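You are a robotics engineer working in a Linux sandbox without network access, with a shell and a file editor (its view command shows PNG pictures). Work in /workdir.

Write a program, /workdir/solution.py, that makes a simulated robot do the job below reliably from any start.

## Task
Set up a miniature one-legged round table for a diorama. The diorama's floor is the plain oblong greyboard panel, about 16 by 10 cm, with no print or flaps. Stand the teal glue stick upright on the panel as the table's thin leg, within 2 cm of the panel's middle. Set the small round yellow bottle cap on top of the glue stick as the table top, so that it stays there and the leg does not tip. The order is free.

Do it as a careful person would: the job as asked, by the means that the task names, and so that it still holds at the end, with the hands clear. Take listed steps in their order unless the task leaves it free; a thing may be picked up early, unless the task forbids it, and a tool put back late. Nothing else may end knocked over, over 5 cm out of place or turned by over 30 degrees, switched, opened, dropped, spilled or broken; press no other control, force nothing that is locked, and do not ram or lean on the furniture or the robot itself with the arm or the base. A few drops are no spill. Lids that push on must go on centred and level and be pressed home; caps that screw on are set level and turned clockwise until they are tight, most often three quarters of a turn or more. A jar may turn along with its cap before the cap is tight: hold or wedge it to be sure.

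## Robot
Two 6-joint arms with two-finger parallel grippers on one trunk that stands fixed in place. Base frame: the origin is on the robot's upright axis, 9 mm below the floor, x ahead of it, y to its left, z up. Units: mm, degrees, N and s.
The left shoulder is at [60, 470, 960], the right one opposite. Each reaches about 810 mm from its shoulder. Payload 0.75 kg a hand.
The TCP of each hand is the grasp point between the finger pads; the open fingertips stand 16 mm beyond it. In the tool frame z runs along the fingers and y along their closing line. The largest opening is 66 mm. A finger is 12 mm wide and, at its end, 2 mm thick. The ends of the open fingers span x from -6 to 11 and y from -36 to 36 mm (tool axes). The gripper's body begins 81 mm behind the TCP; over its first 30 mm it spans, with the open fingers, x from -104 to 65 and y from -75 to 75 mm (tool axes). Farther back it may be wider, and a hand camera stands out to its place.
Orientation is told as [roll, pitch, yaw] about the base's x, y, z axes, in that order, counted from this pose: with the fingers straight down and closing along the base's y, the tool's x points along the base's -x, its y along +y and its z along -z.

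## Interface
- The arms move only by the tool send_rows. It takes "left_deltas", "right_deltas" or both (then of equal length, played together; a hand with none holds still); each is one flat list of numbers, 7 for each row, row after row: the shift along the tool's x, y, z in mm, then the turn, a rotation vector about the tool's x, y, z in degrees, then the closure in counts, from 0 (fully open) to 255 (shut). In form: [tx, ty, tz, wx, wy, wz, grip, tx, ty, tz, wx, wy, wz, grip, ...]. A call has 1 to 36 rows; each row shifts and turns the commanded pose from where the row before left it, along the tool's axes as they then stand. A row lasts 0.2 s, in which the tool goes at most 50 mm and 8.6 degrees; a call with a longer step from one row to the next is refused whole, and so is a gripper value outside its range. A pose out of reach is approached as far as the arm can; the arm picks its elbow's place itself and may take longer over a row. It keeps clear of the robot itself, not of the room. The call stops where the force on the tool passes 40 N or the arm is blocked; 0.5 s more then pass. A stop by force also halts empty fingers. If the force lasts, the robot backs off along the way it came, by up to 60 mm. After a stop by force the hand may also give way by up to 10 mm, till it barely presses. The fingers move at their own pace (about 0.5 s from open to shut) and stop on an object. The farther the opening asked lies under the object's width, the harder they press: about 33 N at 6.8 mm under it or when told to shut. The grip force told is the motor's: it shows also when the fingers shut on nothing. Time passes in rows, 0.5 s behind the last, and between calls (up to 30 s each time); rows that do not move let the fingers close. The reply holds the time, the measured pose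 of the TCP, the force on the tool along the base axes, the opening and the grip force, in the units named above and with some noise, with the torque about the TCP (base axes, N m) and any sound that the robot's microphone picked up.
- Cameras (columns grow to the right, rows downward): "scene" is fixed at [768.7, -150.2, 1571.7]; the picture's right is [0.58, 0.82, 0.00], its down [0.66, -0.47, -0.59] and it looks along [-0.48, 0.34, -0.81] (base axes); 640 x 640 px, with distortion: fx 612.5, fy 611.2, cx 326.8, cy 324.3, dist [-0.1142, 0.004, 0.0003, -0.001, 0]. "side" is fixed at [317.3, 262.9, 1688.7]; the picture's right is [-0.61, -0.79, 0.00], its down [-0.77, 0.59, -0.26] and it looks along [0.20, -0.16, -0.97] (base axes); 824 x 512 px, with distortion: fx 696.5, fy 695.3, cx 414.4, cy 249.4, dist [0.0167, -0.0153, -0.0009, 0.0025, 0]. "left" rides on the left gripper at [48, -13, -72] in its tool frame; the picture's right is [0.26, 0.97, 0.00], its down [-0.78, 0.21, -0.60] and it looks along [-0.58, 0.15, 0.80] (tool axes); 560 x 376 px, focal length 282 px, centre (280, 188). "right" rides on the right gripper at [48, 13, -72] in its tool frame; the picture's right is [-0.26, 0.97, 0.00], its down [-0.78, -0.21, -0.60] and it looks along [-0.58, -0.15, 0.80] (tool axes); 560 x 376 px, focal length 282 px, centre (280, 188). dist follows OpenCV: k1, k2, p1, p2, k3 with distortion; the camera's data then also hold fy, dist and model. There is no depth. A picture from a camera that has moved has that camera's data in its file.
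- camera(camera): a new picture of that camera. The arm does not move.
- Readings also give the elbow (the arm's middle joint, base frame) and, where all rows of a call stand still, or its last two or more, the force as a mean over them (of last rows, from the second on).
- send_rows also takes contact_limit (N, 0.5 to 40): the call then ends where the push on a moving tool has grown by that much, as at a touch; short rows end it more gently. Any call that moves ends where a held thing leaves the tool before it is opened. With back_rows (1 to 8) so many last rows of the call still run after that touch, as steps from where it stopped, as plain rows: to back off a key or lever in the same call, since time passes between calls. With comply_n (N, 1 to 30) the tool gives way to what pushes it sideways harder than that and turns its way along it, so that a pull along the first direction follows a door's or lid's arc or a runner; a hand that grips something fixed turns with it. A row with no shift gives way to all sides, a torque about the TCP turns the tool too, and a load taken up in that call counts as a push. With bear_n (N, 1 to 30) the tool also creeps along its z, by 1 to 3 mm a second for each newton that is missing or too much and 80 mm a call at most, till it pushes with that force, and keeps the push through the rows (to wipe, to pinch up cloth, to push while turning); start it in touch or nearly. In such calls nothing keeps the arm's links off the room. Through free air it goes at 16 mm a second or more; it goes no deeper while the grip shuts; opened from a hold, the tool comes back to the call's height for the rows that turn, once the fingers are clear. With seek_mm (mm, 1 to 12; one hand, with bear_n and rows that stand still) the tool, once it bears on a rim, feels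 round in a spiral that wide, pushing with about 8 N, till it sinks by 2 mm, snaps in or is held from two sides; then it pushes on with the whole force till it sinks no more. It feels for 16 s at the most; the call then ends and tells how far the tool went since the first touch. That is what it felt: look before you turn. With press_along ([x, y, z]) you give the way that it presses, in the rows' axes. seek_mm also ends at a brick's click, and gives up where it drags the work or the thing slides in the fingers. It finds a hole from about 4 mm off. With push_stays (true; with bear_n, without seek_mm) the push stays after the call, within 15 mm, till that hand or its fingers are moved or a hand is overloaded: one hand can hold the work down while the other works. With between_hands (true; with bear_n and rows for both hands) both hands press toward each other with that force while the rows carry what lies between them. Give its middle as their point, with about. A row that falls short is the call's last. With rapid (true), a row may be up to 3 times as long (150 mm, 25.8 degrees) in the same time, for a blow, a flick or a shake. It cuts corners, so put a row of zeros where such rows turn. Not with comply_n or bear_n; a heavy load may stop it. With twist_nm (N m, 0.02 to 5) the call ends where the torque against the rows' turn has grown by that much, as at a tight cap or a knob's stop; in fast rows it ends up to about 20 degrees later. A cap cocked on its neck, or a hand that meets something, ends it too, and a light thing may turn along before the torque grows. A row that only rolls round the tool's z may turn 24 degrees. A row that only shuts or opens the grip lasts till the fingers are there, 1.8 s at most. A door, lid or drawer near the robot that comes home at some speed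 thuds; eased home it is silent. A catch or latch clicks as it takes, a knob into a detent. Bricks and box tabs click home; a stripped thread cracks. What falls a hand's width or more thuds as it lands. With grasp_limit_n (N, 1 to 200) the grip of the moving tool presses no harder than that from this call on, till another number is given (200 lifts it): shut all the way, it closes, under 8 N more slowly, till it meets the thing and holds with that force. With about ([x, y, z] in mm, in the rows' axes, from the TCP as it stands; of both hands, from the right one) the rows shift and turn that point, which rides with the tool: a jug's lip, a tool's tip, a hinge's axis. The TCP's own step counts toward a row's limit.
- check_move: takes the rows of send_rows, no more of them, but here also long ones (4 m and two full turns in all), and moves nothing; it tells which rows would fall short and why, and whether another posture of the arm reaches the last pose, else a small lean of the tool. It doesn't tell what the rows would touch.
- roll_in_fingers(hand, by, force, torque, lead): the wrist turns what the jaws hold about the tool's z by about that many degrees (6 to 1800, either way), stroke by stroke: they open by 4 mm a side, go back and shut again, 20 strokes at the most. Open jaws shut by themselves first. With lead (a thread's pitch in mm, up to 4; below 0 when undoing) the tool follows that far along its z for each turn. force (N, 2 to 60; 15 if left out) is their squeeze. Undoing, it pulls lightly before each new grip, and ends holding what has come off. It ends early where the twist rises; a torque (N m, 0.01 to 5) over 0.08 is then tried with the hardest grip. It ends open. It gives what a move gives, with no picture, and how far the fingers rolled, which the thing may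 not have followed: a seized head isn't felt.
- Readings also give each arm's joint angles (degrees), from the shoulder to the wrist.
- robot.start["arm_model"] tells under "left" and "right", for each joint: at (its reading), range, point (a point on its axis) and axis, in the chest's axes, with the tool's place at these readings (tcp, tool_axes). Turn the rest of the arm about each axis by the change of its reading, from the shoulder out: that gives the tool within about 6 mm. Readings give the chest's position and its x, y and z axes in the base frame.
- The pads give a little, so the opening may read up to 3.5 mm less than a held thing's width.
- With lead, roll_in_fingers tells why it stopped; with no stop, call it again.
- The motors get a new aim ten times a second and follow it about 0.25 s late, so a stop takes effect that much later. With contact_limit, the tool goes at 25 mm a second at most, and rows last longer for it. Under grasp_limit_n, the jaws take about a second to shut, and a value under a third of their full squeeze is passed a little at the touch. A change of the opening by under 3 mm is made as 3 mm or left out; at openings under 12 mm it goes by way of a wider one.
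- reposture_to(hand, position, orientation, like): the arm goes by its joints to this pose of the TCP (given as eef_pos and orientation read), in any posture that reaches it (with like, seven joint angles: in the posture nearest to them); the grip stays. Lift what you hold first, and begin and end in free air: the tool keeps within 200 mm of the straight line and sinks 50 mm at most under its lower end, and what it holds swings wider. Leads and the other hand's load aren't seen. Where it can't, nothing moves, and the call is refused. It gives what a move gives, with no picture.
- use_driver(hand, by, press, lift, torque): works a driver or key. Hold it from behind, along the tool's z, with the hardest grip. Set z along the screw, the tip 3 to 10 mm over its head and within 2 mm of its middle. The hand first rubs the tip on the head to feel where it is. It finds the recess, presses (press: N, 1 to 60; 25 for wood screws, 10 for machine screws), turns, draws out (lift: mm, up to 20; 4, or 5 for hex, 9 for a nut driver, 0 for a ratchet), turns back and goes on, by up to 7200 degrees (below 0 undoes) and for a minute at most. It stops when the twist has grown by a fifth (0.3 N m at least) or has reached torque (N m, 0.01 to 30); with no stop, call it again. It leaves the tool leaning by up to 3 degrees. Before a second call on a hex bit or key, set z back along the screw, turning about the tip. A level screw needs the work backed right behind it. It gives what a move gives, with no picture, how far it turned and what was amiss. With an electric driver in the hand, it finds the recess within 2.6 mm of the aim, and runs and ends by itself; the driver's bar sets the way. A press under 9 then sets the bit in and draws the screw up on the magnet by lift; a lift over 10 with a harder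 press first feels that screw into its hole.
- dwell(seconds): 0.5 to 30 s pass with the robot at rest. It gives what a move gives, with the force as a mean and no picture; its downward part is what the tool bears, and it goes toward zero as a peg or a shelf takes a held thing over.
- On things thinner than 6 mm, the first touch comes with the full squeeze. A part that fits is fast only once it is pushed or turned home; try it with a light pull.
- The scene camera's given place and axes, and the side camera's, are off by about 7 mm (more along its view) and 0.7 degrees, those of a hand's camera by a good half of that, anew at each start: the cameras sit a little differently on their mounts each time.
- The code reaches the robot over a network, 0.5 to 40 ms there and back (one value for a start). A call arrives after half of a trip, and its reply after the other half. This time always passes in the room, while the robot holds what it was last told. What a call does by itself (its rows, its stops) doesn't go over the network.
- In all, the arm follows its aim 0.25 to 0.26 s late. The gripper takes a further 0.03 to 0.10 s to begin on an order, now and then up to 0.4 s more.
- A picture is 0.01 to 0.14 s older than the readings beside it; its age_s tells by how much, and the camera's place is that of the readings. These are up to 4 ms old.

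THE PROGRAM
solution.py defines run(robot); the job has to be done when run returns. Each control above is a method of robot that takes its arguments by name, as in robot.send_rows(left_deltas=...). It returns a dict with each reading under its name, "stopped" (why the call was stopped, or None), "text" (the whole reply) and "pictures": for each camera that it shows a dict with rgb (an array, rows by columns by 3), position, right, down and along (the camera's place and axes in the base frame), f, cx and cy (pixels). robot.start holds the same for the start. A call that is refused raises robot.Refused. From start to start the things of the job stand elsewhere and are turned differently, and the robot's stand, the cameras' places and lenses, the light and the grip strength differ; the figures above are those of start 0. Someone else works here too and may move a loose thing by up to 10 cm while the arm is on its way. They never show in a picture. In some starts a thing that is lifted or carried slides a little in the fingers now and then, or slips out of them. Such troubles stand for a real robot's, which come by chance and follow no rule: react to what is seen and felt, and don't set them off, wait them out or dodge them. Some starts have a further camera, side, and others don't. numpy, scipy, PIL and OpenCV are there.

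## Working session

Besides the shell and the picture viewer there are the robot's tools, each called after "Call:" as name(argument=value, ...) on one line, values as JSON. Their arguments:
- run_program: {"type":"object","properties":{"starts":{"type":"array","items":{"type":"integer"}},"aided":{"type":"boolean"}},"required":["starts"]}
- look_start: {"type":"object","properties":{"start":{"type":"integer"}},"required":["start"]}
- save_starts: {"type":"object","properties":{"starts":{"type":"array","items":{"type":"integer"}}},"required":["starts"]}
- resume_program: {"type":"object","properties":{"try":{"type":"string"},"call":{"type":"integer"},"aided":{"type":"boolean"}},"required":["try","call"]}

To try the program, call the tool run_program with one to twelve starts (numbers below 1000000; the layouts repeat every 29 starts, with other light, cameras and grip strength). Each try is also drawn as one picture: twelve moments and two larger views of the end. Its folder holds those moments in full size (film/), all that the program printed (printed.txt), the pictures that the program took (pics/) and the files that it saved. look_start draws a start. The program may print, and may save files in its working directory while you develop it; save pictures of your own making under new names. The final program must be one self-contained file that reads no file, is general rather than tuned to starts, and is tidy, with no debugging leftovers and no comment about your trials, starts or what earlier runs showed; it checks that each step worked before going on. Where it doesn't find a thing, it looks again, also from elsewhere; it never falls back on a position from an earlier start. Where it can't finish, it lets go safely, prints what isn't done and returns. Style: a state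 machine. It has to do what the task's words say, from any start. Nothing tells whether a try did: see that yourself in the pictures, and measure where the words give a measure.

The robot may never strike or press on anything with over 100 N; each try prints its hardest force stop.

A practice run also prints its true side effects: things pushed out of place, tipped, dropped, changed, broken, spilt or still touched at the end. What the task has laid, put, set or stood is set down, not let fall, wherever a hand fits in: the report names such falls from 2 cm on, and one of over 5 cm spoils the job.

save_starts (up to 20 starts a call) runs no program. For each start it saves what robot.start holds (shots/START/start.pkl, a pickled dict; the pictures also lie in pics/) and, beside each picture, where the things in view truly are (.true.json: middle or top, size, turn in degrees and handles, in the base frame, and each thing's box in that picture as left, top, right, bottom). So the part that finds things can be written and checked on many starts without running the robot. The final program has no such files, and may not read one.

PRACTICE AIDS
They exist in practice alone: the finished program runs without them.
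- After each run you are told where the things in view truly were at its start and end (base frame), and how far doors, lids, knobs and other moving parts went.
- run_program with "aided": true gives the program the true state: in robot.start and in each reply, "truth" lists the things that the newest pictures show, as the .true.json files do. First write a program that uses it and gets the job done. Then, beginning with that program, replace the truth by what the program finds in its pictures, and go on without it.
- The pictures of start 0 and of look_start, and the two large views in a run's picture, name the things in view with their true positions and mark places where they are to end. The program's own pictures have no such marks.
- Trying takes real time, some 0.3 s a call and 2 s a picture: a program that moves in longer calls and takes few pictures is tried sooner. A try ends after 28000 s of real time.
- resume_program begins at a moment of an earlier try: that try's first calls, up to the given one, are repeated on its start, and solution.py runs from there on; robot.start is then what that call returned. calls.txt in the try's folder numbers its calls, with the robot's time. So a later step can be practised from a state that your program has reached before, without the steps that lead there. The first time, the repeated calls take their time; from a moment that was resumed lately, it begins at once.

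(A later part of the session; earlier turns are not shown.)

View /workdir/runs/027_start1183/film.png

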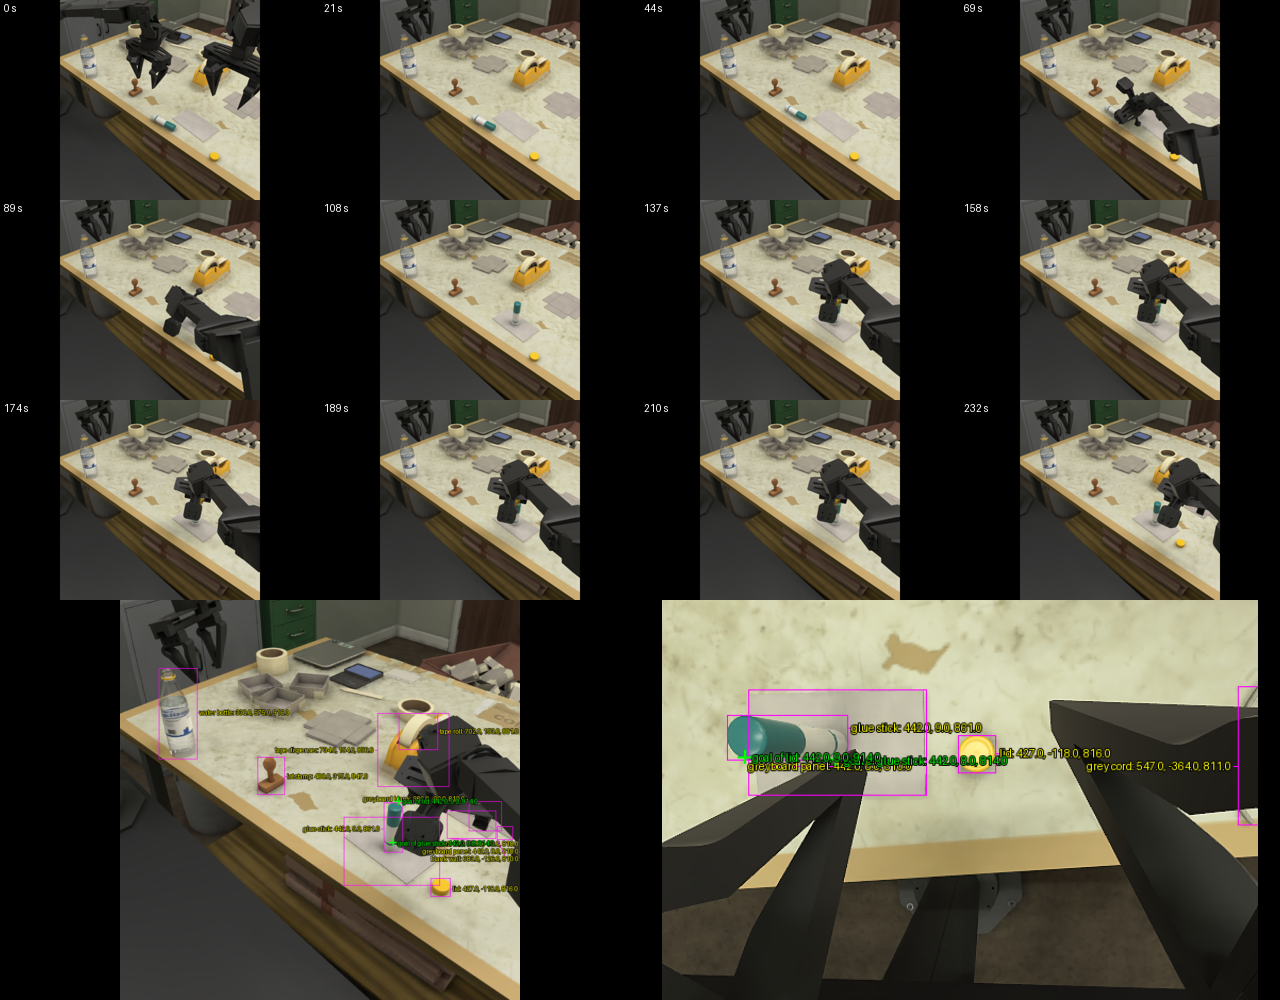

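```bash
cd /workdir; cat dev/p6_job.py
```

```text
# ------------------------------------------------------------------ the job

class State(Enum):
    BEGIN = auto()      # take in the first pictures and raise the hands
    SURVEY = auto()     # put the older pictures by and start looking afresh
    LOOK = auto()       # from the next lookout, find the panel, the stick and the cap
    DECIDE = auto()     # check what is done and plan the next errand
    APPROACH = auto()   # hover over the thing and measure it from close by
    GRASP = auto()      # take it and lift it
    CARRY = auto()      # bring it over its goal
    ALIGN = auto()      # see how it is held and where its goal is now
    SET_DOWN = auto()   # lower it onto the panel or the bench
    SEAT_CAP = auto()   # lower the cap over the stick's top
    RELEASE = auto()    # let go and draw back
    RECOVER = auto()    # get clear after a setback
    GIVE_UP = auto()    # let go safely and tell what is left
    END = auto()


class Job:
    """The state machine.  Each state's method gives the next state or raises a Setback."""

    CAMERAS = ("scene", "left", "right", "side")
    # Where the hands look from: x, y of the left hand, height over the bench, inward yaw, lean.
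    LOOKOUTS = ((290, 320, 310, 45, 17), (300, 170, 330, 0, 8), (340, 400, 330, 10, 15),
                (400, 200, 300, 20, 10))
    BENCH_GUESS = 800.0     # first guess of the bench's height, which the pictures then give
    LEG_LEEWAY = 12.0       # from the panel's middle; the rest of the 2 cm is for measuring errors
    LEVEL_CAP = 12.0        # a cap that tilts more is caught on its rim
    CARRY_GAP = 28.0        # under a held thing that hovers over its goal
    AWKWARD_COST = 8.0      # an errand that costs more is worth another look first
    MOST_ERRANDS = 14
    MOST_SETBACKS = 12
    MOST_CARRIES = 8        # within one errand
    MOST_BALKS = 7          # of the cap's rim on the stick, within one errand

    def __init__(self, robot):
        self.robot = robot
        # Besides steps that fail and calls that are refused: pictures that cannot be evaluated.
        self.troubles = (Setback, robot.Refused, ValueError, IndexError, cv2.error)
        self.arms = {side: Arm(robot, side) for side in ("left", "right")}
        self.cameras = [name for name in self.CAMERAS if name in robot.start["pictures"]]
        self.bench = Bench(self.BENCH_GUESS)
        self.things = {kind: Cylinder(kind, np.zeros(3), UP, kind.radius, kind.height)
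                       for kind in (STICK, CAP)}
        self.views = []         # the pictures since the last survey began
        self.sidelong = []      # the holding hand's view of the stick past the cap
        self.panel = self.clutter = self.errand = None
        self.held = None        # the thing in the fingers, in the tool frame
        self.failures = []
        self.looks = self.errands = self.setbacks = self.carries = self.balks = 0
        self.left_to_do = "the glue stick is not on the panel, and the cap is not on the stick"

    def run(self):
        steps = {State.BEGIN: self.begin, State.SURVEY: self.survey, State.LOOK: self.look_round,
                 State.DECIDE: self.decide, State.APPROACH: self.approach, State.GRASP: self.grasp,
                 State.CARRY: self.carry_over, State.ALIGN: self.align, State.SET_DOWN: self.set_down,
                 State.SEAT_CAP: self.seat_cap, State.RELEASE: self.release,
                 State.RECOVER: self.recover, State.GIVE_UP: self.give_up}
        state = State.BEGIN
        while state is not State.END:
            dbg(state.name, '%.0f s' % time.process_time(), rss()); TAG[0] = state.name  #DBG
            try:
                state = steps[state]()
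            except self.troubles as trouble:
                print("Setback in %s: %s" % (state.name, trouble))
                self.setbacks += 1
                state = State.RECOVER if self.setbacks <= self.MOST_SETBACKS else State.GIVE_UP

    # ---- helpers

    def take_in(self, name, reply):
        view = View(name, reply["pictures"][name])
        self.bench.add(view, np.eye(4) if view.fixed else self.arms[name].note_view(view))
        for arm in self.arms.values():
            arm.correct_offsets()
        note_shot(self, view, reply)  #DBG
        return view

    def look(self, *names):
        """New views of these cameras, as far as their true poses could be found."""
        for view in self.bench.views:
            view.free_memory()
        views = [self.take_in(name, self.robot.camera(camera=name)) for name in names]
        views = [view for view in views if view.tied]
        self.views += views
        return views

    def look_all(self):
        """New views of all cameras, that of the working hand first."""
        return self.look(*sorted(self.cameras, key=lambda name: name != self.errand.arm.side))

    def planner(self, moving=None):
        bystanders = [thing for kind, thing in self.things.items() if kind is not moving]
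        return Planner(list(self.arms.values()), self.clutter, bystanders, self.failures)

    def take_lookout(self, arm, lookout):
        x, y, height, yaw, lean = lookout
        sign = 1 if arm.side == "left" else -1
        position, yaw = np.array([x, sign * y, self.bench.height + height]), -sign * yaw
        if self.panel and lookout is self.LOOKOUTS[0]:
            yaw = bearing(self.panel.middle - position)
        goal = make_pose(position, hand_axes(yaw, lean))
        if length((goal - arm.pose)[:3, 3]) > 25 or length(turn_of(goal @ inverse(arm.pose))) > 8:
            arm.move(*(self.planner().route(arm, goal) if self.clutter else arm.sweep_to(goal)))

    def cap_on(self, stick):
        """The cap if it is seen on this stick's top, else None."""
        if not stick or stick.lying:
            return None
        cap = replace(self.things[CAP], middle=stick.top, axis=UP).fit_perched(self.views)
        return cap if cap.borne_out(self.views) and length(cap.middle - stick.top) < 15 else None

    def find_things(self):
        """The stick and the cap; None for one that is not found."""
        stick = self.things[STICK]
        cap = self.panel and self.cap_on(stick)
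        if cap:     # then little of the stick's teal end is left to see
            return stick.stood_at(stick.foot).fit_resting(self.views), cap
        stick = find_cylinder(stick, self.views, self.bench.height)
        return stick, self.cap_on(stick) or find_cylinder(self.things[CAP], self.views, self.bench.height)

    def onto_panel(self, thing, panel):
        """A thing that was taken to rest on the bench, raised if the panel is under it."""
        if thing.lowest > self.bench.height + 1 or not panel.covers(thing.middle):
            return thing
        return replace(thing, middle=thing.middle + UP * Panel.THICKNESS).fit_resting(self.views)

    def stick_goal(self):
        return self.things[STICK].stood_at(self.panel.middle)

    def cap_goal(self):
        """The cap with its rim level with the stick's top."""
        return self.things[CAP].stood_at(self.things[STICK].top)

    def pick_pose(self):
        thing = self.things[self.errand.thing.kind]
        axes = swing_between(self.errand.thing.axis, thing.axis) @ self.errand.axes
        return grip_pose(thing, self.errand.part, axes)

    def place_pose(self):
        """The pose nearest to the hand's own that has the held thing at its goal."""
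        axes, goal = self.errand.arm.pose[:3, :3], self.errand.goal
        axes = swing_between(axes @ self.held.axis, goal.axis) @ axes
        return make_pose(goal.middle - axes @ self.held.middle, axes)

    def holding(self):
        return self.held is not None and -5 < self.errand.arm.gap - 2 * self.held.radius < 3.5

    def check_grip(self):
        if not self.holding():
            raise Setback("the %s is not in the fingers" % self.errand.thing.kind.name)

    def measure_held(self, views, bumped=False):
        """See how the thing sits in the fingers; gives how far it has slid there."""
        self.check_grip()
        before, pose = self.held, self.errand.arm.pose
        self.held = before.moved(pose).fit_held(views, pose[:3, :3], bumped).moved(inverse(pose))
        dbg('   held', self.held.middle, self.held.axis * 57.3, 'tilt', self.held.moved(pose).tilt, np.array([self.held.moved(pose).support(v) for v in views]), 'gap', self.errand.arm.gap, versus(self.held.moved(pose)))  #DBG
        return length(self.held.middle - before.middle)

    def purchase(self):
        """How far the fingertips reach down past the held thing's top."""
        corners = np.array([[PAD[0] + side, 0, TIP_BEYOND_TCP] for side in (-6, 6)])
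        return ((self.held.top - corners) @ self.held.axis).max()

    # ---- states

    def begin(self):
        for name in self.cameras:
            self.take_in(name, self.robot.start)
        for arm in self.arms.values():
            arm.rise_afresh(max(self.bench.height + self.LOOKOUTS[0][2] - arm.pose[2, 3], 0) + 10)
        return State.SURVEY

    def survey(self):
        self.views, self.looks = [], 0
        return State.LOOK

    def look_round(self):
        if self.looks == len(self.LOOKOUTS):
            self.left_to_do = "the table is not set up: the panel, the stick and the cap were not all found"
            return State.GIVE_UP
        for arm in self.arms.values():
            self.take_lookout(arm, self.LOOKOUTS[self.looks])
        self.looks += 1
        stick, cap = self.find_things() if self.look(*self.cameras) else (None, None)
        panel = stick and cap and find_panel(
            self.views, self.bench.height, [stick, cap], self.panel, 0.4 - 0.2 * self.looks)
        dbg('  stick', versus(stick, self.views), '\n  cap', versus(cap, self.views))  #DBG
        if not panel:
            return State.LOOK
        stick, cap = (self.onto_panel(thing, panel) for thing in (stick, cap))
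        self.things, self.panel = {STICK: stick, CAP: cap}, panel
        self.clutter = Clutter(self.views, self.bench.height, panel)
        self.clutter.clear_away(stick)
        self.clutter.clear_away(cap)
        return State.DECIDE

    def decide(self):
        stick, cap = self.things[STICK], self.things[CAP]
        off_middle = self.panel.off_middle(stick)
        leg_stands = not stick.lying and off_middle < self.LEG_LEEWAY
        cap_is_up = cap.lowest > self.bench.height + stick.height / 2
        cap_sits = (cap_is_up and length((cap.middle - stick.middle)[:2]) < stick.radius / 2
                    and (cap.tilt < self.LEVEL_CAP or cap.middle[2] < stick.top[2] - 2.5))
        dbg('  verdict', off_middle, cap.middle - stick.top, cap.tilt)  #DBG
        if leg_stands and cap_sits:
            print("Done: the stick stands %.0f mm from the panel's middle with the cap on top." % off_middle)
            return State.END
        self.left_to_do = ("the cap is not set level on the stick" if leg_stands else
                           "the stick does not stand at the panel's middle with the cap on it")
        for arm in self.arms.values():
            self.take_lookout(arm, self.LOOKOUTS[0])
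        self.errand, self.carries, self.balks = None, 0, 0
        if leg_stands or cap_is_up:
            errand = self.planner(CAP).plan(cap, self.cap_goal() if leg_stands and not cap.lying else None)
        else:
            errand = self.planner(STICK).plan(stick, self.stick_goal())
        if errand.cost > self.AWKWARD_COST and self.looks < len(self.LOOKOUTS):
            return State.LOOK       # more of the room around it may prove to be free
        self.errand, self.errands = errand, self.errands + 1
        return State.APPROACH if errand.cost < np.inf and self.errands <= self.MOST_ERRANDS else State.GIVE_UP

    def approach(self):
        arm, kind = self.errand.arm, self.errand.thing.kind
        if not arm.mount_shift.any():       # the fingertips have yet to be seen against the bench
            self.take_lookout(arm, self.LOOKOUTS[-1])
            self.look(arm.side)
        for rise in (Planner.HOVER, 28.0):
            goal = backed_off(self.pick_pose(), rise)
            arm.move(*(self.planner().route(arm, goal) if rise == Planner.HOVER else [goal]))
            close = self.look(arm.side)
            thing = self.things[kind]
            if thing.lowest > self.bench.height + 20:
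                thing = thing.fit_perched(self.views)
            else:
                thing = thing.fit_resting(self.views, reach=6)
            dbg('  close', versus(thing, self.views))  #DBG
            if thing.evidence(close) < 0.25 and not thing.borne_out(self.look_all()):
                raise Setback("the %s is not seen where it was" % kind.name)
            self.things[kind] = thing
        return State.GRASP

    def grasp(self):
        arm, kind = self.errand.arm, self.errand.thing.kind
        pose, thing = self.pick_pose(), self.things[kind]
        arm.aim_gap(2 * thing.radius + FINGER_PLAY)
        arm.move(backed_off(pose, 10), step=8)
        arm.move(pose, step=4)
        arm.set_gap(0, kind.grip_force)
        dbg('   gripped', arm.gap, (arm.pose - pose)[:3, 3])  #DBG
        thing = replace(thing, size_doubt=0.004).fit(self.look(arm.side), 4 * np.eye(3), [], 10.0)
        self.things[kind], self.held = thing, thing.moved(inverse(arm.pose))
        dbg('   in hand', self.held.middle, versus(thing, self.views[-1:]))  #DBG
        self.check_grip()
        arm.move(shifted(arm.pose, UP * self.CARRY_GAP), step=8)
        self.check_grip()
        return State.CARRY

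    def carry_over(self):
        arm, planner = self.errand.arm, self.planner(self.held.kind)
        self.carries += 1
        if self.carries > self.MOST_CARRIES:
            return State.GIVE_UP
        cost, goal = planner.place_pose(arm, self.held, self.errand.goal)
        if cost == np.inf:
            return self.put_aside()
        goal = shifted(goal, UP * self.CARRY_GAP)
        if self.errand.final and self.held.kind is CAP:     # keep aside, or the cap hides the stick
            picture_down = (goal @ arm.mount)[:3, 1] * [1, 1, 0]
            goal = shifted(goal, 38 * picture_down * length(picture_down) ** 2)
        arm.move(*planner.route(arm, shifted(goal, UP * 10), self.held), goal, step=15)
        return State.ALIGN

    def align(self):
        views, goal = self.look_all(), self.errand.goal
        slid = self.measure_held(views)
        if self.errand.final and self.held.kind is STICK:
            stick = self.held.moved(self.errand.arm.pose)
            self.panel = find_panel(views, self.bench.height, [stick], self.panel, -0.05) or self.panel
            goal = self.stick_goal()
        elif self.errand.final:
            stick = self.things[STICK].fit_resting(views)
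            if stick.evidence(views) < 0.6:
                stick = find_cylinder(stick, views, stick.lowest)
            if not stick or stick.lying or self.panel.off_middle(stick) > self.LEG_LEEWAY + 4:
                return self.put_aside()
            self.things[STICK] = stick
            self.sidelong = [view for view in views if view.name == self.errand.arm.side]
            dbg('  stick', versus(stick, views))  #DBG
            goal = self.cap_goal()
        moved = length(goal.middle - self.errand.goal.middle)
        self.errand = replace(self.errand, goal=goal)
        if max(moved, slid) > 10:
            return State.CARRY
        return State.SEAT_CAP if self.errand.final and self.held.kind is CAP else State.SET_DOWN

    def put_aside(self):
        """Change the errand: the held thing goes to the nearest free place on the bench."""
        goal = self.planner(self.held.kind).parking_place(self.errand.arm, self.held)
        if goal is None:
            return State.GIVE_UP
        self.errand = replace(self.errand, goal=goal, final=False)
        return State.CARRY

    def set_down(self):
        arm = self.errand.arm
        arm.move(shifted(self.place_pose(), UP * 9), step=6)
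        if self.measure_held(self.look(arm.side)) > 6:
            return State.CARRY
        pose = self.place_pose()
        arm.move(shifted(pose, UP * 2.5), step=3)
        arm.lower(self.held.middle, self.errand.goal.middle[2] - 4)
        dbg('   set', (arm.pose - pose)[:3, 3])  #DBG
        return State.RELEASE

    def seat_cap(self):
        arm, pose = self.errand.arm, self.place_pose()
        arm.move(shifted(pose, UP * 18), shifted(pose, UP * 10), step=5)
        views = self.look_all()
        slid = self.measure_held(views)
        stick = self.things[STICK] = self.things[STICK].fit_resting(self.sidelong + views, reach=5)
        dbg('  stick', versus(stick, self.sidelong + views), 'cap-stick', self.held.moved(arm.pose).middle - stick.middle, 'true', true_offset())  #DBG
        self.errand = replace(self.errand, goal=self.cap_goal())
        if slid > 6 or stick.evidence(views) < 0.2:
            return State.CARRY
        spiral = self.balks % (self.MOST_BALKS - 1)     # the last attempt is at the middle again
        aim = stick.top + heading(137.5 * spiral) * 0.4 * np.sqrt(spiral)
        for height in (3.5, -5.0):
            arm.line_up(self.held.foot, aim)
            arm.lower(self.held.foot, aim[2] + height)
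        dbg('  tap', carry(arm.pose, self.held.foot) - stick.top, 'purchase', self.purchase(), 'q', arm.joints.round())  #DBG
        self.measure_held(self.look(arm.side), bumped=True)
        cap = self.held.moved(arm.pose)
        dbg('  seated', cap.foot - stick.top, cap.tilt, 'true', true_offset())  #DBG
        if cap.foot[2] + cap.radius * length(cap.axis[:2]) < stick.top[2] - 2:
            return State.RELEASE
        self.balks += 1
        return State.SEAT_CAP if self.balks < self.MOST_BALKS and self.purchase() > 3 else State.RELEASE

    def release(self):
        arm = self.errand.arm
        thing = self.things[self.held.kind] = self.held.moved(arm.pose)
        arm.set_gap(2 * thing.radius + FINGER_PLAY if thing.lying else FULL_GAP)
        if arm.gap < 2 * thing.radius + 8:
            raise Setback("the fingers did not open")
        self.held = None
        arm.move(backed_off(arm.pose, Planner.HOVER), step=10)
        arm.aim_gap(FULL_GAP)
        return State.SURVEY

    def recover(self):
        if self.holding():
            self.errand.arm.rise_afresh(25)
            return State.CARRY
        self.held = None
        if self.errand:
            self.failures.append(self.errand)
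        for arm in self.arms.values():
            arm.set_gap(FULL_GAP)
            arm.rise_afresh(max(self.bench.height + 170 - arm.pose[2, 3], 5))
        return State.SURVEY

    def give_up(self):
        with contextlib.suppress(*self.troubles):
            if self.holding():
                arm, planner = self.errand.arm, self.planner(self.held.kind)
                place = planner.parking_place(arm, self.held)
                pose = planner.place_pose(arm, self.held, place)[1] if place else self.pick_pose()
                arm.move(*planner.route(arm, shifted(pose, UP * 20), self.held), pose, step=8)
        for arm in self.arms.values():
            with contextlib.suppress(*self.troubles):
                arm.set_gap(FULL_GAP)
                arm.rise_afresh(max(self.bench.height + 200 - arm.pose[2, 3], 5))
        print("Not done: %s." % self.left_to_do)
        return State.END


def run(robot):
    return debug_run(Job(robot))  #DBG
    Job(robot).run()
```

```bash
cd /workdir; ls runs/027_start1183/pics | head -150 | tr '\n' ' '; cat dev/p3_things.py
```

```text
000_left.json 000_left.png 000_right.json 000_right.png 000_scene.json 000_scene.png 000_side.json 000_side.png 006_scene.json 006_scene.png 007_left.json 007_left.png 008_right.json 008_right.png 009_side.json 009_side.png 015_right.json 015_right.png 017_right.json 017_right.png 018_right.json 018_right.png 019_scene.json 019_scene.png 020_left.json 020_left.png 021_side.json 021_side.png 031_scene.json 031_scene.png 032_left.json 032_left.png 033_right.json 033_right.png 034_side.json 034_side.png 037_right.json 037_right.png 039_right.json 039_right.png 045_right.json 045_right.png 049_right.json 049_right.png 050_scene.json 050_scene.png 051_left.json 051_left.png 052_side.json 052_side.png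 055_right.json 055_right.png 069_scene.json 069_scene.png 070_left.json 070_left.png 071_right.json 071_right.png 072_side.json 072_side.png 075_right.json 075_right.png 077_right.json 077_right.png 083_right.json 083_right.png 086_right.json 086_right.png 087_scene.json 087_scene.png 088_left.json 088_left.png 089_side.json 089_side.png 091_right.json 091_right.png 092_scene.json 092_scene.png 093_left.json 093_left.png 094_side.json 094_side.png 096_right.json 096_right.png 097_scene.json 097_scene.png 098_left.json 098_left.png 099_side.json 099_side.png 101_right.json 101_right.png 102_scene.json 102_scene.png 103_left.json 103_left.png 104_side.json 104_side.png 106_right.json 106_right.png 107_scene.json 107_scene.png 108_left.json 108_left.png 109_side.json 109_side.png 111_right.json 111_right.png 112_scene.json 112_scene.png 113_left.json 113_left.png 114_side.json 114_side.png 116_right.json 116_right.png 117_scene.json 117_scene.png 118_left.json 118_left.png 119_side.json 119_side.png 121_right.json 121_right.png 122_scene.json 122_scene.png 123_left.json 123_left.png 124_side.json 124_side.png 126_right.json 126_right.png 127_scene.json 127_scene.png 128_left.json 128_left.png 129_side.json 129_side.png 131_right.json 131_right.png 132_scene.json 132_scene.png 133_left.json 133_left.png 134_side.json 134_side.png 136_right.json 136_right.png 137_scene.json 137_scene.png # ------------------------------------------------------------------ the stick and the cap

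ROUND = np.array([heading(angle)[:2] for angle in range(0, 360, 8)])
QUARTER_TURN = np.array([[0, -1], [1, 0]])


def across(axis):
    """Two unit vectors at right angles to the axis; the first is level if the axis is."""
    first = unit(np.cross(UP if abs(axis[2]) < 0.7 else [0, 1, 0], axis))
    return np.array([first, np.cross(axis, first)])


def hull_sides(pixels):
    """The corners of the pixels' convex hull, and the steps from each to the next."""
    corners = pixels[cv2.convexHull(np.float32(pixels), returnPoints=False)[:, 0]]
    return corners, np.roll(corners, -1, axis=0) - corners


def hull_distance(shape, pixels):
    """How far pixels lie outside the convex hull of a shape (below 0: inside)."""
    corners, sides = hull_sides(shape)
    outward = unit(sides) @ QUARTER_TURN
    return (pixels @ outward.T - (corners * outward).sum(axis=1)).max(axis=1)


@dataclass(frozen=True)
class Kind:
    name: str
    colour: str
    colour_from: float  # the colour runs from this part of the height to the top
    rounding: float     # of the top edge
    radius: float       # usual size, the first guess for the measured one
    height: float
    grip_parts: tuple   # where it is gripped, as parts of the height; upright only at the first
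    grip_force: float


STICK = Kind("glue stick", "teal", 0.62, 3.0, 12.3, 96.0, (0.71, 0.5, 0.26, 0.86), 24.0)
CAP = Kind("bottle cap", "yellow", 0.0, 1.5, 15.4, 12.5, (0.5,), 18.0)


@dataclass(frozen=True)
class Cylinder:
    kind: Kind
    middle: np.ndarray
    axis: np.ndarray    # from the foot to the top
    radius: float
    height: float
    size_doubt: float = 0.06

    def at(self, part):
        return self.middle + np.multiply.outer((np.asarray(part) - 0.5) * self.height, self.axis)

    @property
    def foot(self):
        return self.at(0.0)

    @property
    def top(self):
        return self.at(1.0)

    @property
    def tilt(self):
        return float(np.degrees(np.arccos(np.clip(self.axis[2], -1, 1))))

    @property
    def lying(self):
        return self.tilt > 60

    @property
    def lowest(self):
        drop = abs(self.axis[2]) * self.height / 2 + length(self.axis[:2]) * self.radius
        return self.middle[2] - drop

    def moved(self, pose):
        return replace(self, middle=carry(pose, self.middle), axis=pose[:3, :3] @ self.axis)

    def stood_at(self, foot):
        return replace(self, middle=foot + UP * self.height / 2, axis=UP)

    def swung(self, rotation_vector):
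        """Turned about the place where it is gripped."""
        pivot, axes = self.at(self.kind.grip_parts[0]), turn(rotation_vector)
        return self.moved(make_pose(pivot - axes @ pivot, axes))

    # ---- how it shows in the pictures

    def pixels_per_mm(self, view):
        return view.focal[0] / max((self.middle - view.eye) @ view.pose[:3, 2], 40.0)

    def silhouette(self, view):
        """The corners of the whole thing's outline, with a little to spare."""
        rim = ROUND @ across(self.axis) * (self.radius + 3)
        return np.int32(hull_sides(view.project(np.r_[self.at(-0.03) + rim, self.at(1.03) + rim]))[0])

    def circles(self, view):
        """The pixels of circles round the coloured part: at its lower end and its rounded top."""
        ring, edge = ROUND @ across(self.axis), self.kind.rounding
        circles = [(self.at(self.kind.colour_from), 0)] + [
            (self.top - self.axis * edge * (1 - np.sin(angle)), edge * (1 - np.cos(angle)))
            for angle in np.radians([0, 30, 60, 90])]
        return view.project(np.array([middle + ring * (self.radius - less) for middle, less in circles]))

    def seen_from_foot(self, view):
        """Whether the stick's white barrel hides some of its teal end."""
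        return self.kind is STICK and (view.eye - self.at(STICK.colour_from)) @ self.axis < 0

    def outline_distance(self, view, pixels):
        """How far pixels lie outside the coloured part."""
        circles = self.circles(view)
        distance = hull_distance(np.concatenate(circles), pixels)
        if self.seen_from_foot(view):
            return np.maximum(distance, -hull_distance(circles[0], pixels))
        return distance

    def traced(self, view):
        """The strongest steps of colour along where the outline is expected."""
        corners, sides = hull_sides(np.concatenate(self.circles(view)))
        way = np.r_[0, np.cumsum(np.linalg.norm(sides, axis=1) + 1e-6)]
        parts, index = np.modf(np.interp(np.arange(min(way[-1], 999)), way, np.arange(len(way))))
        corners, sides = corners[np.intp(index)], sides[np.intp(index)]
        return view.colour_steps(corners + parts[:, None] * sides, unit(sides) @ QUARTER_TURN,
                                 3 + 1.2 * self.pixels_per_mm(view), self.kind.colour)

    def ring_contrast(self, views):
        """How plainly the thin dark ring shows near the stick's foot."""
        total, spokes = 0.0, ROUND @ across(self.axis) * self.radius
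        parts = np.linspace(0.1, 0.3, 15)
        for view in views:
            near_side = spokes[np.argsort(spokes @ (self.middle - view.eye))[:11]]
            points = self.at(np.add.outer([-0.05, 0, 0.05], parts).ravel())[:, None] + near_side
            below, ring, above = np.split(sample(view.soft, view.project(points))[..., 0] + 0.1, 3)
            white = np.minimum(below, above)
            total += max(np.percentile((1 - ring / white) * (white > 0.4), 30, axis=1).max(), 0)
        return total

    def support(self, view):
        """From -1 (the view shows that it is not there) to 1 (its whole outline is there)."""
        core = self.at(np.linspace(self.kind.colour_from, 1, 5)[1:-1])
        sideways = unit(np.cross(self.axis, self.middle - view.eye)) * self.radius * 0.6
        core = np.concatenate([core, core + sideways, core - sideways])
        if self.seen_from_foot(view):
            core = core + np.cross(self.axis, sideways) * 1.3
        if not view.shows(core).any():
            return 0.0
        hidden = ~view.shows(core, 2) | view.marked("dark", core) | view.marked("yellow", core)
        wrong = ~hidden & ~view.marked(self.kind.colour, core)
        scale = self.pixels_per_mm(view)
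        distance = self.outline_distance(view, view.outlines[self.kind.colour])
        around = (5.6 * self.radius + (1 - self.kind.colour_from) * self.height) * scale
        return min((np.abs(distance) < 1 + 0.7 * scale).sum() / around, 1.0) - wrong.mean()

    def evidence(self, views):
        return sum(self.support(view) for view in views)

    def borne_out(self, views):
        """Whether the views agree on it; a cap has to show clearly in two of them."""
        supports = sorted([0, 0] + [self.support(view) for view in views])
        return sum(supports) > 0.9 and (self.kind is STICK or supports[-2] > 0.35)

    # ---- fitting it to the pictures

    def fit(self, views, shifts, swings, reach, size=0.0):
        """Fit to the outlines within reach mm.

        It may be off by about each of the shifts, each of the swings, and in its size.
        """
        shifts, swings = np.reshape(shifts, (-1, 3)), np.reshape(swings, (-1, 3))

        def changed(amounts):
            growth, shift, swing = np.split(amounts, [2, 2 + len(shifts)])
            radius, height = np.exp(growth * size) * (self.radius, self.height)
            grown = replace(self, radius=radius, height=height)
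            shift = shift @ shifts + UP * (self.lowest - grown.lowest)
            return replace(grown, middle=self.middle + shift).swung(swing @ swings)

        def misfit(amounts, chosen):
            body, parts = changed(amounts), [amounts]
            for view, pixels, soft in chosen:
                distance = body.outline_distance(view, pixels)
                eased = np.sign(distance) * soft * np.sqrt(np.log1p((distance / soft) ** 2))
                parts.append(eased * min(1.0, 6 / np.sqrt(len(pixels))))
            return np.concatenate(parts)

        amounts = np.zeros(2 + len(shifts) + len(swings))
        for near in (reach, reach / 2, 1.0, 0.5):
            body, chosen = changed(amounts), []
            for view in views:
                fine = self.kind is CAP and near < 3
                pixels = body.traced(view) if fine else view.outlines[self.kind.colour]
                limit = 2 + near * body.pixels_per_mm(view)
                pixels = pixels[np.abs(body.outline_distance(view, pixels)) < limit]
                if len(pixels) >= 8 and view.shows(body.top, -150):
                    chosen.append((view, pixels, limit / 5))
            amounts = least_squares(misfit, amounts, args=(chosen,), max_nfev=20, ftol=1e-4).x
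        return changed(amounts)

    def fit_resting(self, views, reach=10.0):
        """Fit a thing that stands or lies on a level top."""
        return self.fit(views, 20 * np.eye(3)[:2], [20 * UP] * self.lying, reach, self.size_doubt)

    def fit_perched(self, views):
        """Fit a thing that may sit at any height and tilt."""
        return self.fit(views, 10 * np.eye(3), 25 * np.eye(3)[:2], 10.0)

    def fit_held(self, views, tool_axes, bumped):
        """Fit a thing that may have slid in the fingers, or pivoted if it was bumped.

        The view of the holding hand comes first and counts most.
        """
        shifts, hinge = (tool_axes * [4, 1, 4]).T, tool_axes[:, 1]
        swings = (tool_axes * [0.2, 1.3, 0.2]).T if self.kind is CAP else []
        options = [(self.fit(views, shifts, swings, 2.5), 0.0), (self.fit(views, shifts, swings, 14.0), 0.08)]
        if bumped:
            options += [(self.swung(hinge * angle).fit(views, shifts, 5 * hinge, 12.0), 0.22)
                        for angle in (-18, 18)]
        merits = [body.evidence(views[:1]) + body.evidence(views[1:]) / 4 - doubt for body, doubt in options]
        dbg('   refit', np.array(merits) * 10)  #DBG
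        return options[np.argmax(merits)][0]


def guesses(like, view, level):
    """Ways in which a thing like this one could rest on the bench to give the view's patches."""
    coloured_middle = like.height * (like.kind.colour_from + 1) / 2
    for pixel, area in view.patches(like.kind.colour):
        standing = like.stood_at(view.at_height([pixel], level + coloured_middle)[0] - UP * coloured_middle)
        if not 0.3 < area / (np.pi * (like.radius * standing.pixels_per_mm(view)) ** 2) < 5:
            continue
        yield [standing]
        spot = view.at_height([pixel], level + like.radius)[0]
        angles = range(0, 360, 10) if like.kind is STICK else range(90, 270, 30)
        yield [replace(like, middle=spot - axis * (coloured_middle - like.height / 2), axis=axis)
               for axis in map(heading, angles)]


def find_cylinder(like, views, level):
    """The best supported resting place of the stick or the cap, or None."""
    def merit(body):
        if body.kind is CAP:
            return body.evidence(views) - 0.15 * len(views) * body.lying
        return body.evidence(views) + 2 * body.ring_contrast(views)

    rough = [max(group, key=merit) for view in views for group in guesses(like, view, level)]
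    rough = sorted((body for body in rough if 150 < body.middle[0] < 950), key=merit, reverse=True)
    found = [body.fit_resting(views) for body in rough[:5]]
    found = [body for body in found
             if abs(np.log(body.radius / like.kind.radius)) < 0.2 and body.borne_out(views)]
    return max(found, key=merit, default=None)
```

```bash
cd /workdir; cat dev/p2_view.py; cat dev/build.sh dev/final.sh; cat dev/dbg.py
```

```text
# ------------------------------------------------------------------ pictures and the bench

def blur(image, sigma):
    return cv2.GaussianBlur(image, (0, 0), sigma)


def disc(radius):
    return cv2.getStructuringElement(cv2.MORPH_ELLIPSE, (2 * radius + 1, 2 * radius + 1))


def sample(image, pixels):
    """The image's values at a two-dimensional array of (column, row) places; 0 outside."""
    return cv2.remap(image, pixels.astype(np.float32), None, cv2.INTER_LINEAR)


def level_grid(low, high, cell, height):
    x, y = np.mgrid[low[0]:high[0]:cell, low[1]:high[1]:cell]
    return np.dstack([x, y, np.full_like(x, height)])


class View:
    """One picture, its colours scaled to the bench's white, and its camera's pose."""

    def __init__(self, name, picture):
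        self.name = name
        self.fixed = name not in ("left", "right")
        axes = np.array([picture["right"], picture["down"], picture["along"]], float).T
        self.told = make_pose(picture["position"], Rotation.from_matrix(axes).as_matrix())
        self.pose = self.told
        self.focal = np.array([picture["f"], picture.get("fy", picture["f"])], float)
        self.centre = np.array([picture["cx"], picture["cy"]], float) - 0.5
        self.distortion = np.array(picture.get("dist", [0] * 5), float)
        self.rgb = np.asarray(picture["rgb"], np.uint8)
        grey = self.rgb.mean(axis=2)
        self.white = np.float32(np.median(self.rgb[grey >= 0.7 * np.percentile(grey, 95)], axis=0).clip(1))
        pale = self.soft.min(axis=2) > np.maximum(0.33, 0.5 * self.soft.max(axis=2))
        self.pale = cv2.erode(np.uint8(pale) * np.uint8(255), disc(3))
        self.outlines = {"teal": self.outline("teal", 0), "yellow": self.outline("yellow", 2)}
        self.tied = False
        self.info = []  #DBG

    def colours(self, sigma):
        return blur(self.rgb / self.white, sigma)

    def grey(self):
        return cv2.transform(np.float32(self.rgb), 1 / (3 * self.white[None]))

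    @cached_property
    def soft(self):
        return self.colours(1.0)

    @cached_property
    def masks(self):
        red, green, blue = cv2.split(self.soft)
        cool = np.minimum(green, blue) * (blue < 1.45 * green)
        teal = cool > 1.3 * red + 0.03
        teal = ndimage.binary_propagation(teal, mask=teal | (cool > 1.15 * red + 0.022) & (red < 0.5))
        yellow = (blue < 0.7 * green - 0.025) & (green > 0.74 * red) & (green < 1.1 * red)
        yellow = ndimage.binary_fill_holes(yellow) & (blue < 0.92 * green)      # with its glare
        dark = (np.max([red, green, blue], axis=0) < 0.3) & ~teal & ~yellow
        return {"teal": np.uint8(teal), "yellow": np.uint8(yellow), "dark": np.uint8(dark)}

    def free_memory(self):
        """Drop the large images that can be worked out again."""
        for name in ("soft", "masks"):
            vars(self).pop(name, None)

    def outline(self, colour, lacking):
        """Exact edge points of one colour's patches, left out where something may hide them."""
        mask = cv2.morphologyEx(self.masks[colour], cv2.MORPH_CLOSE, disc(1))
        contours = cv2.findContours(mask, cv2.RETR_EXTERNAL, cv2.CHAIN_APPROX_NONE)[0]
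        points = np.concatenate([[[0, 0]]] + [c[:, 0] for c in contours if len(c) > 12])
        slope_down, slope_right = np.gradient(blur(np.float32(mask), 1.5))
        outward = -unit(np.dstack([slope_right, slope_down])[points[:, 1], points[:, 0]])
        offsets = np.arange(-4, 5.1, 0.5)
        lines = points[:, None] + offsets[:, None] * outward[:, None]
        profile = sample(self.soft[..., lacking].copy(), lines)
        rise = np.maximum(profile[:, 2:] - profile[:, :-2], 0)
        peak = np.maximum(rise - 0.6 * rise.max(axis=1, keepdims=True), 1e-9)
        points = points + outward * (peak @ offsets[1:-1] / peak.sum(axis=1))[:, None]
        hiding = self.masks["yellow"] if self.fixed else self.masks["yellow"] | self.masks["dark"]
        clear = sample(1 - hiding, lines[:, -3:]).all(axis=1)
        return points[clear & (rise.max(axis=1) > 0.02)]

    def colour_steps(self, points, outward, reach, colour):
        """The one strongest step on each short line that leads out of a colour, where there is one."""
        offsets = np.arange(-reach, reach, 0.5)
        lines = points[:, None] + offsets[:, None] * outward[:, None]
        profile = sample(self.soft, lines) @ [[0.3, 0.5], [0.3, 0.5], [0.6, -1]]    # light, tint
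        steps = np.linalg.norm(profile[:, 2:] - profile[:, :-2], axis=2)
        peak = np.maximum(steps - 0.75 * steps.max(axis=1, keepdims=True), 1e-9)
        found = peak @ offsets[1:-1] / peak.sum(axis=1)
        single = peak @ offsets[1:-1] ** 2 / peak.sum(axis=1) - found ** 2 < 1.0
        inside = sample(self.masks[colour], lines - reach * outward[:, None]).any(axis=1)
        clear = self.fixed | sample(1 - self.masks["dark"], lines[:, -3:]).all(axis=1)
        return (points + outward * found[:, None])[single & inside & clear & (steps.max(axis=1) > 0.04)]

    def patches(self, colour):
        """The middle and the area of each patch of one colour."""
        _, _, stats, middles = cv2.connectedComponentsWithStats(self.masks[colour])
        return [(m, area) for m, area in zip(middles[1:], stats[1:, cv2.CC_STAT_AREA]) if area >= 30]

    def marked(self, colour, points):
        return sample(self.masks[colour], self.project(np.reshape(points, (1, -1, 3))))[0] > 0

    @property
    def eye(self):
        return self.pose[:3, 3]

    def project(self, points):
        local = (points - self.eye) @ self.pose[:3, :3]
        depth = np.maximum(local[..., 2], 1e-3)
        x, y = local[..., 0] / depth, local[..., 1] / depth
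        if self.distortion.any():
            k1, k2, p1, p2, k3 = self.distortion
            x, y = np.clip(x, -3, 3), np.clip(y, -3, 3)
            r2 = np.minimum(x * x + y * y, 1.2)
            gain = 1 + r2 * (k1 + r2 * (k2 + r2 * k3))
            x, y = (x * gain + 2 * p1 * x * y + p2 * (r2 + 2 * x * x),
                    y * gain + 2 * p2 * x * y + p1 * (r2 + 2 * y * y))
        return np.clip(np.stack([x, y], axis=-1) * self.focal + self.centre, -9999, 9999)

    def shows(self, points, margin=0):
        pixels = self.project(points)
        return ((pixels >= margin) & (pixels <= np.array(self.pale.shape[::-1]) - 1 - margin)).all(-1)

    def rays(self, pixels):
        """Unit directions in the base frame through these pixels."""
        flat = ((np.asarray(pixels, float) - self.centre) / self.focal).reshape(-1, 1, 2)
        flat = cv2.undistortPoints(flat, np.eye(3), self.distortion)[:, 0]
        return unit(np.c_[flat, np.ones(len(flat))]) @ self.pose[:3, :3].T

    def at_height(self, pixels, height):
        rays = self.rays(pixels)
        return self.eye + rays * ((height - self.eye[2]) / np.minimum(rays[:, 2:], -0.02))

    def grain(self, points):
        """About how many mm of a level surface one pixel covers at these points."""
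        offset = points - self.eye
        slant = np.linalg.norm(offset, axis=-1) / np.maximum(-offset[..., 2], 1)
        return np.abs(offset @ self.pose[:3, 2]) / self.focal[0] * slant ** 0.75

    def bench_points(self, height):
        """A loose raster of the points where this picture may show the bench top."""
        rows, columns = np.nonzero(self.pale[::12, ::12])
        pixels = np.r_[np.c_[columns, rows] * 12, [self.centre]]
        points = self.at_height(pixels, height)
        return points[self.grain(points) < 4.0]

    def speckle(self, grid, cell, contrast=0.025):
        """The fine pattern of the pale surfaces on a level grid, and where it is valid."""
        pixels, grain = self.project(grid), self.grain(grid)
        valid = ((sample(self.pale, pixels) > 252) & (grain < 3 * cell)).astype(np.float32)
        shade = np.log(self.grey() + 0.03)
        coarse = np.clip(cell / grain / 1.5 - 0.6, 0, 1).astype(np.float32)
        shade = coarse * sample(blur(shade, 1.2), pixels) + (1 - coarse) * sample(shade, pixels)
        fine, wide = (blur(shade * valid, s) / (blur(valid, s) + 1e-6) for s in (1.0, 4.0))
        return np.tanh((fine - wide) / contrast) * valid, valid


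def match_patches(first, second, size, reach):
    """Where patches of one speckle image lie in another: places, shifts and weights."""
    (image, valid), (other, other_valid) = first, second
    other = np.pad(other, reach)
    covered = cv2.blur(valid * cv2.dilate(other_valid, np.ones((reach, reach))), (size, size)) > 0.65
    places, shifts, weights = [], [], []
    for row in range(0, image.shape[0] - size, size // 2):
        for column in range(0, image.shape[1] - size, size // 2):
            if not covered[row + size // 2, column + size // 2]:
                continue
            patch = image[row:row + size, column:column + size]
            window = other[row:row + size + 2 * reach, column:column + size + 2 * reach]
            likeness = cv2.matchTemplate(window, patch, cv2.TM_CCORR_NORMED)
            _, best, _, (c, r) = cv2.minMaxLoc(likeness)
            if best < 0.45 or min(r, c) == 0 or max(r, c) == 2 * reach:
                continue
            near = likeness[r - 1:r + 2, c - 1:c + 2]
            mixed = (near[0, 2] + near[2, 0] - near[0, 0] - near[2, 2]) / 4
            sharpness = np.array([[2 * best - near[0, 1] - near[2, 1], mixed],
                                  [mixed, 2 * best - near[1, 0] - near[1, 2]]])
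            if np.linalg.eigvalsh(sharpness)[0] < 0.02:
                continue
            slope = np.array([near[2, 1] - near[0, 1], near[1, 2] - near[1, 0]]) / 2
            places.append(np.array([row, column]) + ndimage.center_of_mass(patch ** 2))
            shifts.append(np.array([r, c]) - reach + np.linalg.solve(sharpness, slope))
            weights.append(np.linalg.cholesky(sharpness * 25 * best / (1.1 - best)).T)
    return np.reshape(places, (-1, 2)), np.reshape(shifts, (-1, 2)), np.reshape(weights, (-1, 2, 2))


class Tie:
    """Spots of the bench top that two views both show."""

    def __init__(self, view, other, points, other_points, weights):
        self.views = (view, other)
        self.rays = carry(inverse(view.pose), points)
        self.other_rays = carry(inverse(other.pose), other_points)
        self.weights = weights * (view.eye[2] - points[0, 2])

    def misfit(self, height, pose, other_pose):
        def spots(camera, rays):
            rays = rays @ camera[:3, :3].T
            return camera[:2, 3] + rays[:, :2] * ((height - camera[2, 3]) / rays[:, 2:])
        apart = spots(pose, self.rays) - spots(other_pose, self.other_rays)
        return np.einsum("nij,nj->ni", self.weights, apart / (pose[2, 3] - height))

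    def trust(self, misfit):
        return 1 / np.sqrt(1 + (misfit ** 2).sum(axis=1, keepdims=True) / 1.5) ** 1.5

    def agreeing(self, height):
        misfit = self.misfit(height, *(view.pose for view in self.views))
        return int((np.linalg.norm(misfit, axis=1) < 2).sum())


class Expectation:
    """A camera's expected pose: in the base frame, or else as seen from a second view."""

    def __init__(self, views, pose, shift, angle):
        self.views, self.undo = views, inverse(pose)
        self.spread = np.array([[shift] * 3, [angle] * 3])

    def misfit(self, _, pose, origin=np.eye(4)):
        error = self.undo @ inverse(origin) @ pose
        angles = np.degrees(cv2.Rodrigues(error[:3, :3])[0][:, 0])
        return np.array([error[:3, 3], angles]) / self.spread

    def trust(self, _):
        return 1.0


class Bench:
    """The bench top's height and the true poses of all pictures, adjusted together."""

    ADJUSTED = 20       # so many of the newest views stay free

    def __init__(self, height):
        self.height = height
        self.views, self.links = [], []

    def last_view(self, name):
        return next((view for view in reversed(self.views) if view.name == name), None)

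    def add(self, view, step=np.eye(4)):
        """Find a view's true pose; step is its camera's move since its last picture."""
        last, travel = self.last_view(view.name), length(step[:3, 3]) + 3 * length(turn_of(step))
        if last is None:
            spread = (5.0, 0.45) if view.fixed else (7.0, 3.0)
            self.links.append(Expectation((view,), view.told, *spread))
        else:
            spread = (0.02, 0.002) if view.fixed else (0.4 + 0.012 * travel, 0.1 + 0.002 * travel)
            self.links.append(Expectation((view, last), step, *spread))
            view.pose = last.pose @ step
        known = last is not None and last.tied
        others = [] if known and view.fixed else self.partners(view)
        self.views.append(view)
        if others:
            self.register(view, others, widely=not known or travel > 60)
        view.tied = view.tied or (known and travel < 150)
        return view

    def register(self, view, others, widely):
        free = self.views[-self.ADJUSTED:]
        before = self.height, [other.pose for other in free]
        if widely:
            self.adjust([view], self.rough_ties(view, others[:3]))
        for reach, adjusted in ((7, [view]), (3, free)):
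            ties = list(filter(None, (self.tie(view, other, reach) for other in others)))
            self.adjust(adjusted, ties)
        good = [tie for tie in ties if tie.agreeing(self.height) >= max(8, 0.5 * len(tie.rays))]
        view.info = [(self.views.index(t.views[1]), t.agreeing(self.height), len(t.rays)) for t in ties]  #DBG
        self.links += good
        for tie in good:
            tie.views[0].tied = tie.views[1].tied = True
        if not good:
            self.height = before[0]
            for other, pose in zip(free, before[1]):
                other.pose = pose
        elif len(good) < len(ties):
            self.adjust(free)

    def partners(self, view):
        """The earlier views that show this view's part of the bench best, from different places."""
        points = view.bench_points(self.height)
        if len(points) < 20:
            return []

        def worth(other):
            seen = sample(other.pale, other.project(points[None]))[0]
            return float(np.mean(seen / np.maximum(other.grain(points), 0.8 + view.grain(points) / 2)))
        others = [other for other in self.views if not (view.fixed and other.name == view.name)]
        chosen = []
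        for other in sorted([o for o in others if o.tied] or others, key=worth, reverse=True):
            if all(length(other.eye - taken.eye) > 45 for taken in chosen):
                chosen.append(other)
        if chosen and not chosen[0].tied:
            return chosen[:1]
        return chosen[:3] + [other for other in chosen[3:] if other.fixed][:1]

    def matches(self, view, other, cell, size, reach):
        points = view.bench_points(self.height)
        points = points[(view.grain(points) < 3 * cell) & other.shows(points, -30)]
        if len(points) < 20:
            return np.zeros((0, 3)), np.zeros((0, 3)), np.zeros((0, 2, 2))
        margin = (reach + 6) * cell
        grid = level_grid(points.min(0) - margin, points.max(0) + margin, cell, self.height)
        places, shifts, weights = match_patches(
            view.speckle(grid, cell), other.speckle(grid, cell), size, reach)
        here, there = (grid[0, 0] + np.pad(p * cell, ((0, 0), (0, 1))) for p in (places, places + shifts))
        return here, there, weights / cell

    def tie(self, view, other, reach):
        above = max(view.eye[2], other.eye[2]) - self.height
        here, there, weights = self.matches(view, other, np.clip(above / 220, 0.7, 1.4), 26, reach)
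        return Tie(view, other, here, there, weights) if len(here) >= 8 else None

    def rough_ties(self, view, others):
        """Ties from a wide search, cut down to the matches that agree with each other."""
        cell = np.clip((view.eye[2] - self.height) / 160, 1.2, 2.0)
        ties = []
        for other in others:
            here, there, weights = self.matches(view, other, cell, 28, 40)
            if len(here) < 8:
                continue
            _, agree = cv2.estimateAffine2D(here[:, :2].copy(), there[:, :2].copy(),
                                            ransacReprojThreshold=2.5 * cell, maxIters=5000)
            agree = agree[:, 0] > 0
            if agree.sum() >= max(8, 0.2 * len(here)):
                ties.append(Tie(view, other, here[agree], there[agree], weights[agree] / 2))
        return ties

    def adjust(self, free, new_ties=()):
        """Gauss-Newton steps on the free views' poses and, if all views are free, the height."""
        slots = {id(view): 6 * index for index, view in enumerate(free)}
        links = [link for link in [*self.links, *new_ties] if any(id(v) in slots for v in link.views)]

        def nudged(pose, change):
            return make_pose(pose[:3, 3] + change[:3], turn(change[3:]) @ pose[:3, :3])
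        for round_ in range(12):
            normal, pull = np.eye(6 * len(free) + 1) * 1e-6, np.zeros(6 * len(free) + 1)
            normal[-1, -1] = 1e-4 if len(free) == len(self.views) else 1e12
            for link in links:
                poses = [view.pose for view in link.views]
                misfit = link.misfit(self.height, *poses)
                trust = 1.0 if len(free) == 1 and round_ == 0 else link.trust(misfit)
                columns, changed = [-1], [link.misfit(self.height + 1e-3, *poses)]
                for index, view in enumerate(link.views):
                    for axis in range(6 * (id(view) in slots)):
                        moved = list(poses)
                        moved[index] = nudged(view.pose, np.eye(6)[axis] * 1e-3)
                        columns.append(slots[id(view)] + axis)
                        changed.append(link.misfit(self.height, *moved))
                slopes = ((np.array(changed) - misfit) * trust).reshape(len(columns), -1) / 1e-3
                normal[np.ix_(columns, columns)] += slopes @ slopes.T
                pull[columns] -= slopes @ (misfit * trust).ravel()
            change = np.linalg.solve(normal, pull)
            self.height += change[-1]
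            for view in free:
                view.pose = nudged(view.pose, change[slots[id(view)]:][:6])
            if np.abs(change).max() < 0.05 and round_ > 0:
                break


cd /workdir; cat dev/p0_head.py dev/dbg.py dev/p[1-9]*.py > solution.py
cd /workdir; python - <<'P'
import glob
parts=[''.join(l for l in open(f) if '#DBG' not in l).strip('\n') for f in sorted(glob.glob('dev/p[0-6]_*.py'))]
open('solution.py','w').write('\n\n\n'.join(parts)+'\n')
P
import time, pickle, traceback  #DBG
LAGS, SHOTS, TAG, TRUTH, LINES = [], [], [''], {}, []  #DBG
def dbg(*a):  #DBG
    LINES.append(' '.join(str(np.round(x, 1).tolist() if isinstance(x, (np.ndarray, float, np.floating)) else x) for x in a))  #DBG
def note_shot(job, view, reply):  #DBG
    TRUTH.update({t['name']: t for t in reply.get('truth') or []})  #DBG
    arm = job.arms.get(view.name)  #DBG
    SHOTS.append((view, reply['pictures'][view.name], dict(truth={n: TRUTH.get(n) for n in ('lid', 'glue stick', 'greyboard panel')}, tag=TAG[0], then=view.pose, mount=arm and arm.mount, joints=arm and arm.joints, gap=arm and arm.gap)))  #DBG
    if not view.fixed or not view.tied: dbg('   view', len(SHOTS) - 1, view.name, view.tied, view.info, job.bench.height, arm.offsets if arm else '')  #DBG
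def versus(b, views=()):  #DBG
    if b is None: return None  #DBG
    t = TRUTH.get('lid' if b.kind is CAP else 'glue stick')  #DBG
    r = lambda x: np.round(x, 1).tolist()  #DBG
    return f"{r(b.middle)} tilt {r(b.tilt)} d {r(2 * b.radius)} h {r(b.height)} sup {r([b.support(v) for v in views])}" + (f" ERR {r(b.middle - t['centre'])} true tilt {t['tilt']} {t['size']}" if t else '')  #DBG
def true_offset():  #DBG
    return np.subtract(TRUTH['lid']['centre'], TRUTH['glue stick']['centre']) if 'lid' in TRUTH and 'glue stick' in TRUTH else None  #DBG
def debug_run(job):  #DBG
    try: job.run()  #DBG
    finally:  #DBG
        open('debug.txt', 'w').write('\n'.join(LINES) + '\n')  #DBG
        pickle.dump(dict(height=job.bench.height, lags=LAGS, shots=[(v.name, p, v.pose, v.tied, t) for v, p, t in SHOTS]), open('log.pkl', 'wb'))  #DBG
def rss():  #DBG
    import resource; return '%d MB' % (resource.getrusage(resource.RUSAGE_SELF).ru_maxrss // 1024)  #DBG
```

```bash
cd /workdir; python - <<'P'
from PIL import Image
d='runs/027_start1183/pics/'
names=['086_right','091_right','087_scene','092_scene','088_left','093_left','089_side','094_side']
ims=[Image.open(d+n+'.png').convert('RGB') for n in names]
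print([i.size for i in ims])
W=1400
sheet=Image.new('RGB',(1700,1900))
y=0
for r in range(4):
    a,b=ims[2*r],ims[2*r+1]
    sheet.paste(a,(0,y)); sheet.paste(b,(850,y)); y+=a.size[1]
sheet=sheet.crop((0,0,1700,y)); sheet.save('v/a.png')
P
sh dev/build.sh
```

```text
[(560, 376), (560, 376), (640, 640), (640, 640), (560, 376), (560, 376), (824, 512), (824, 512)]
```

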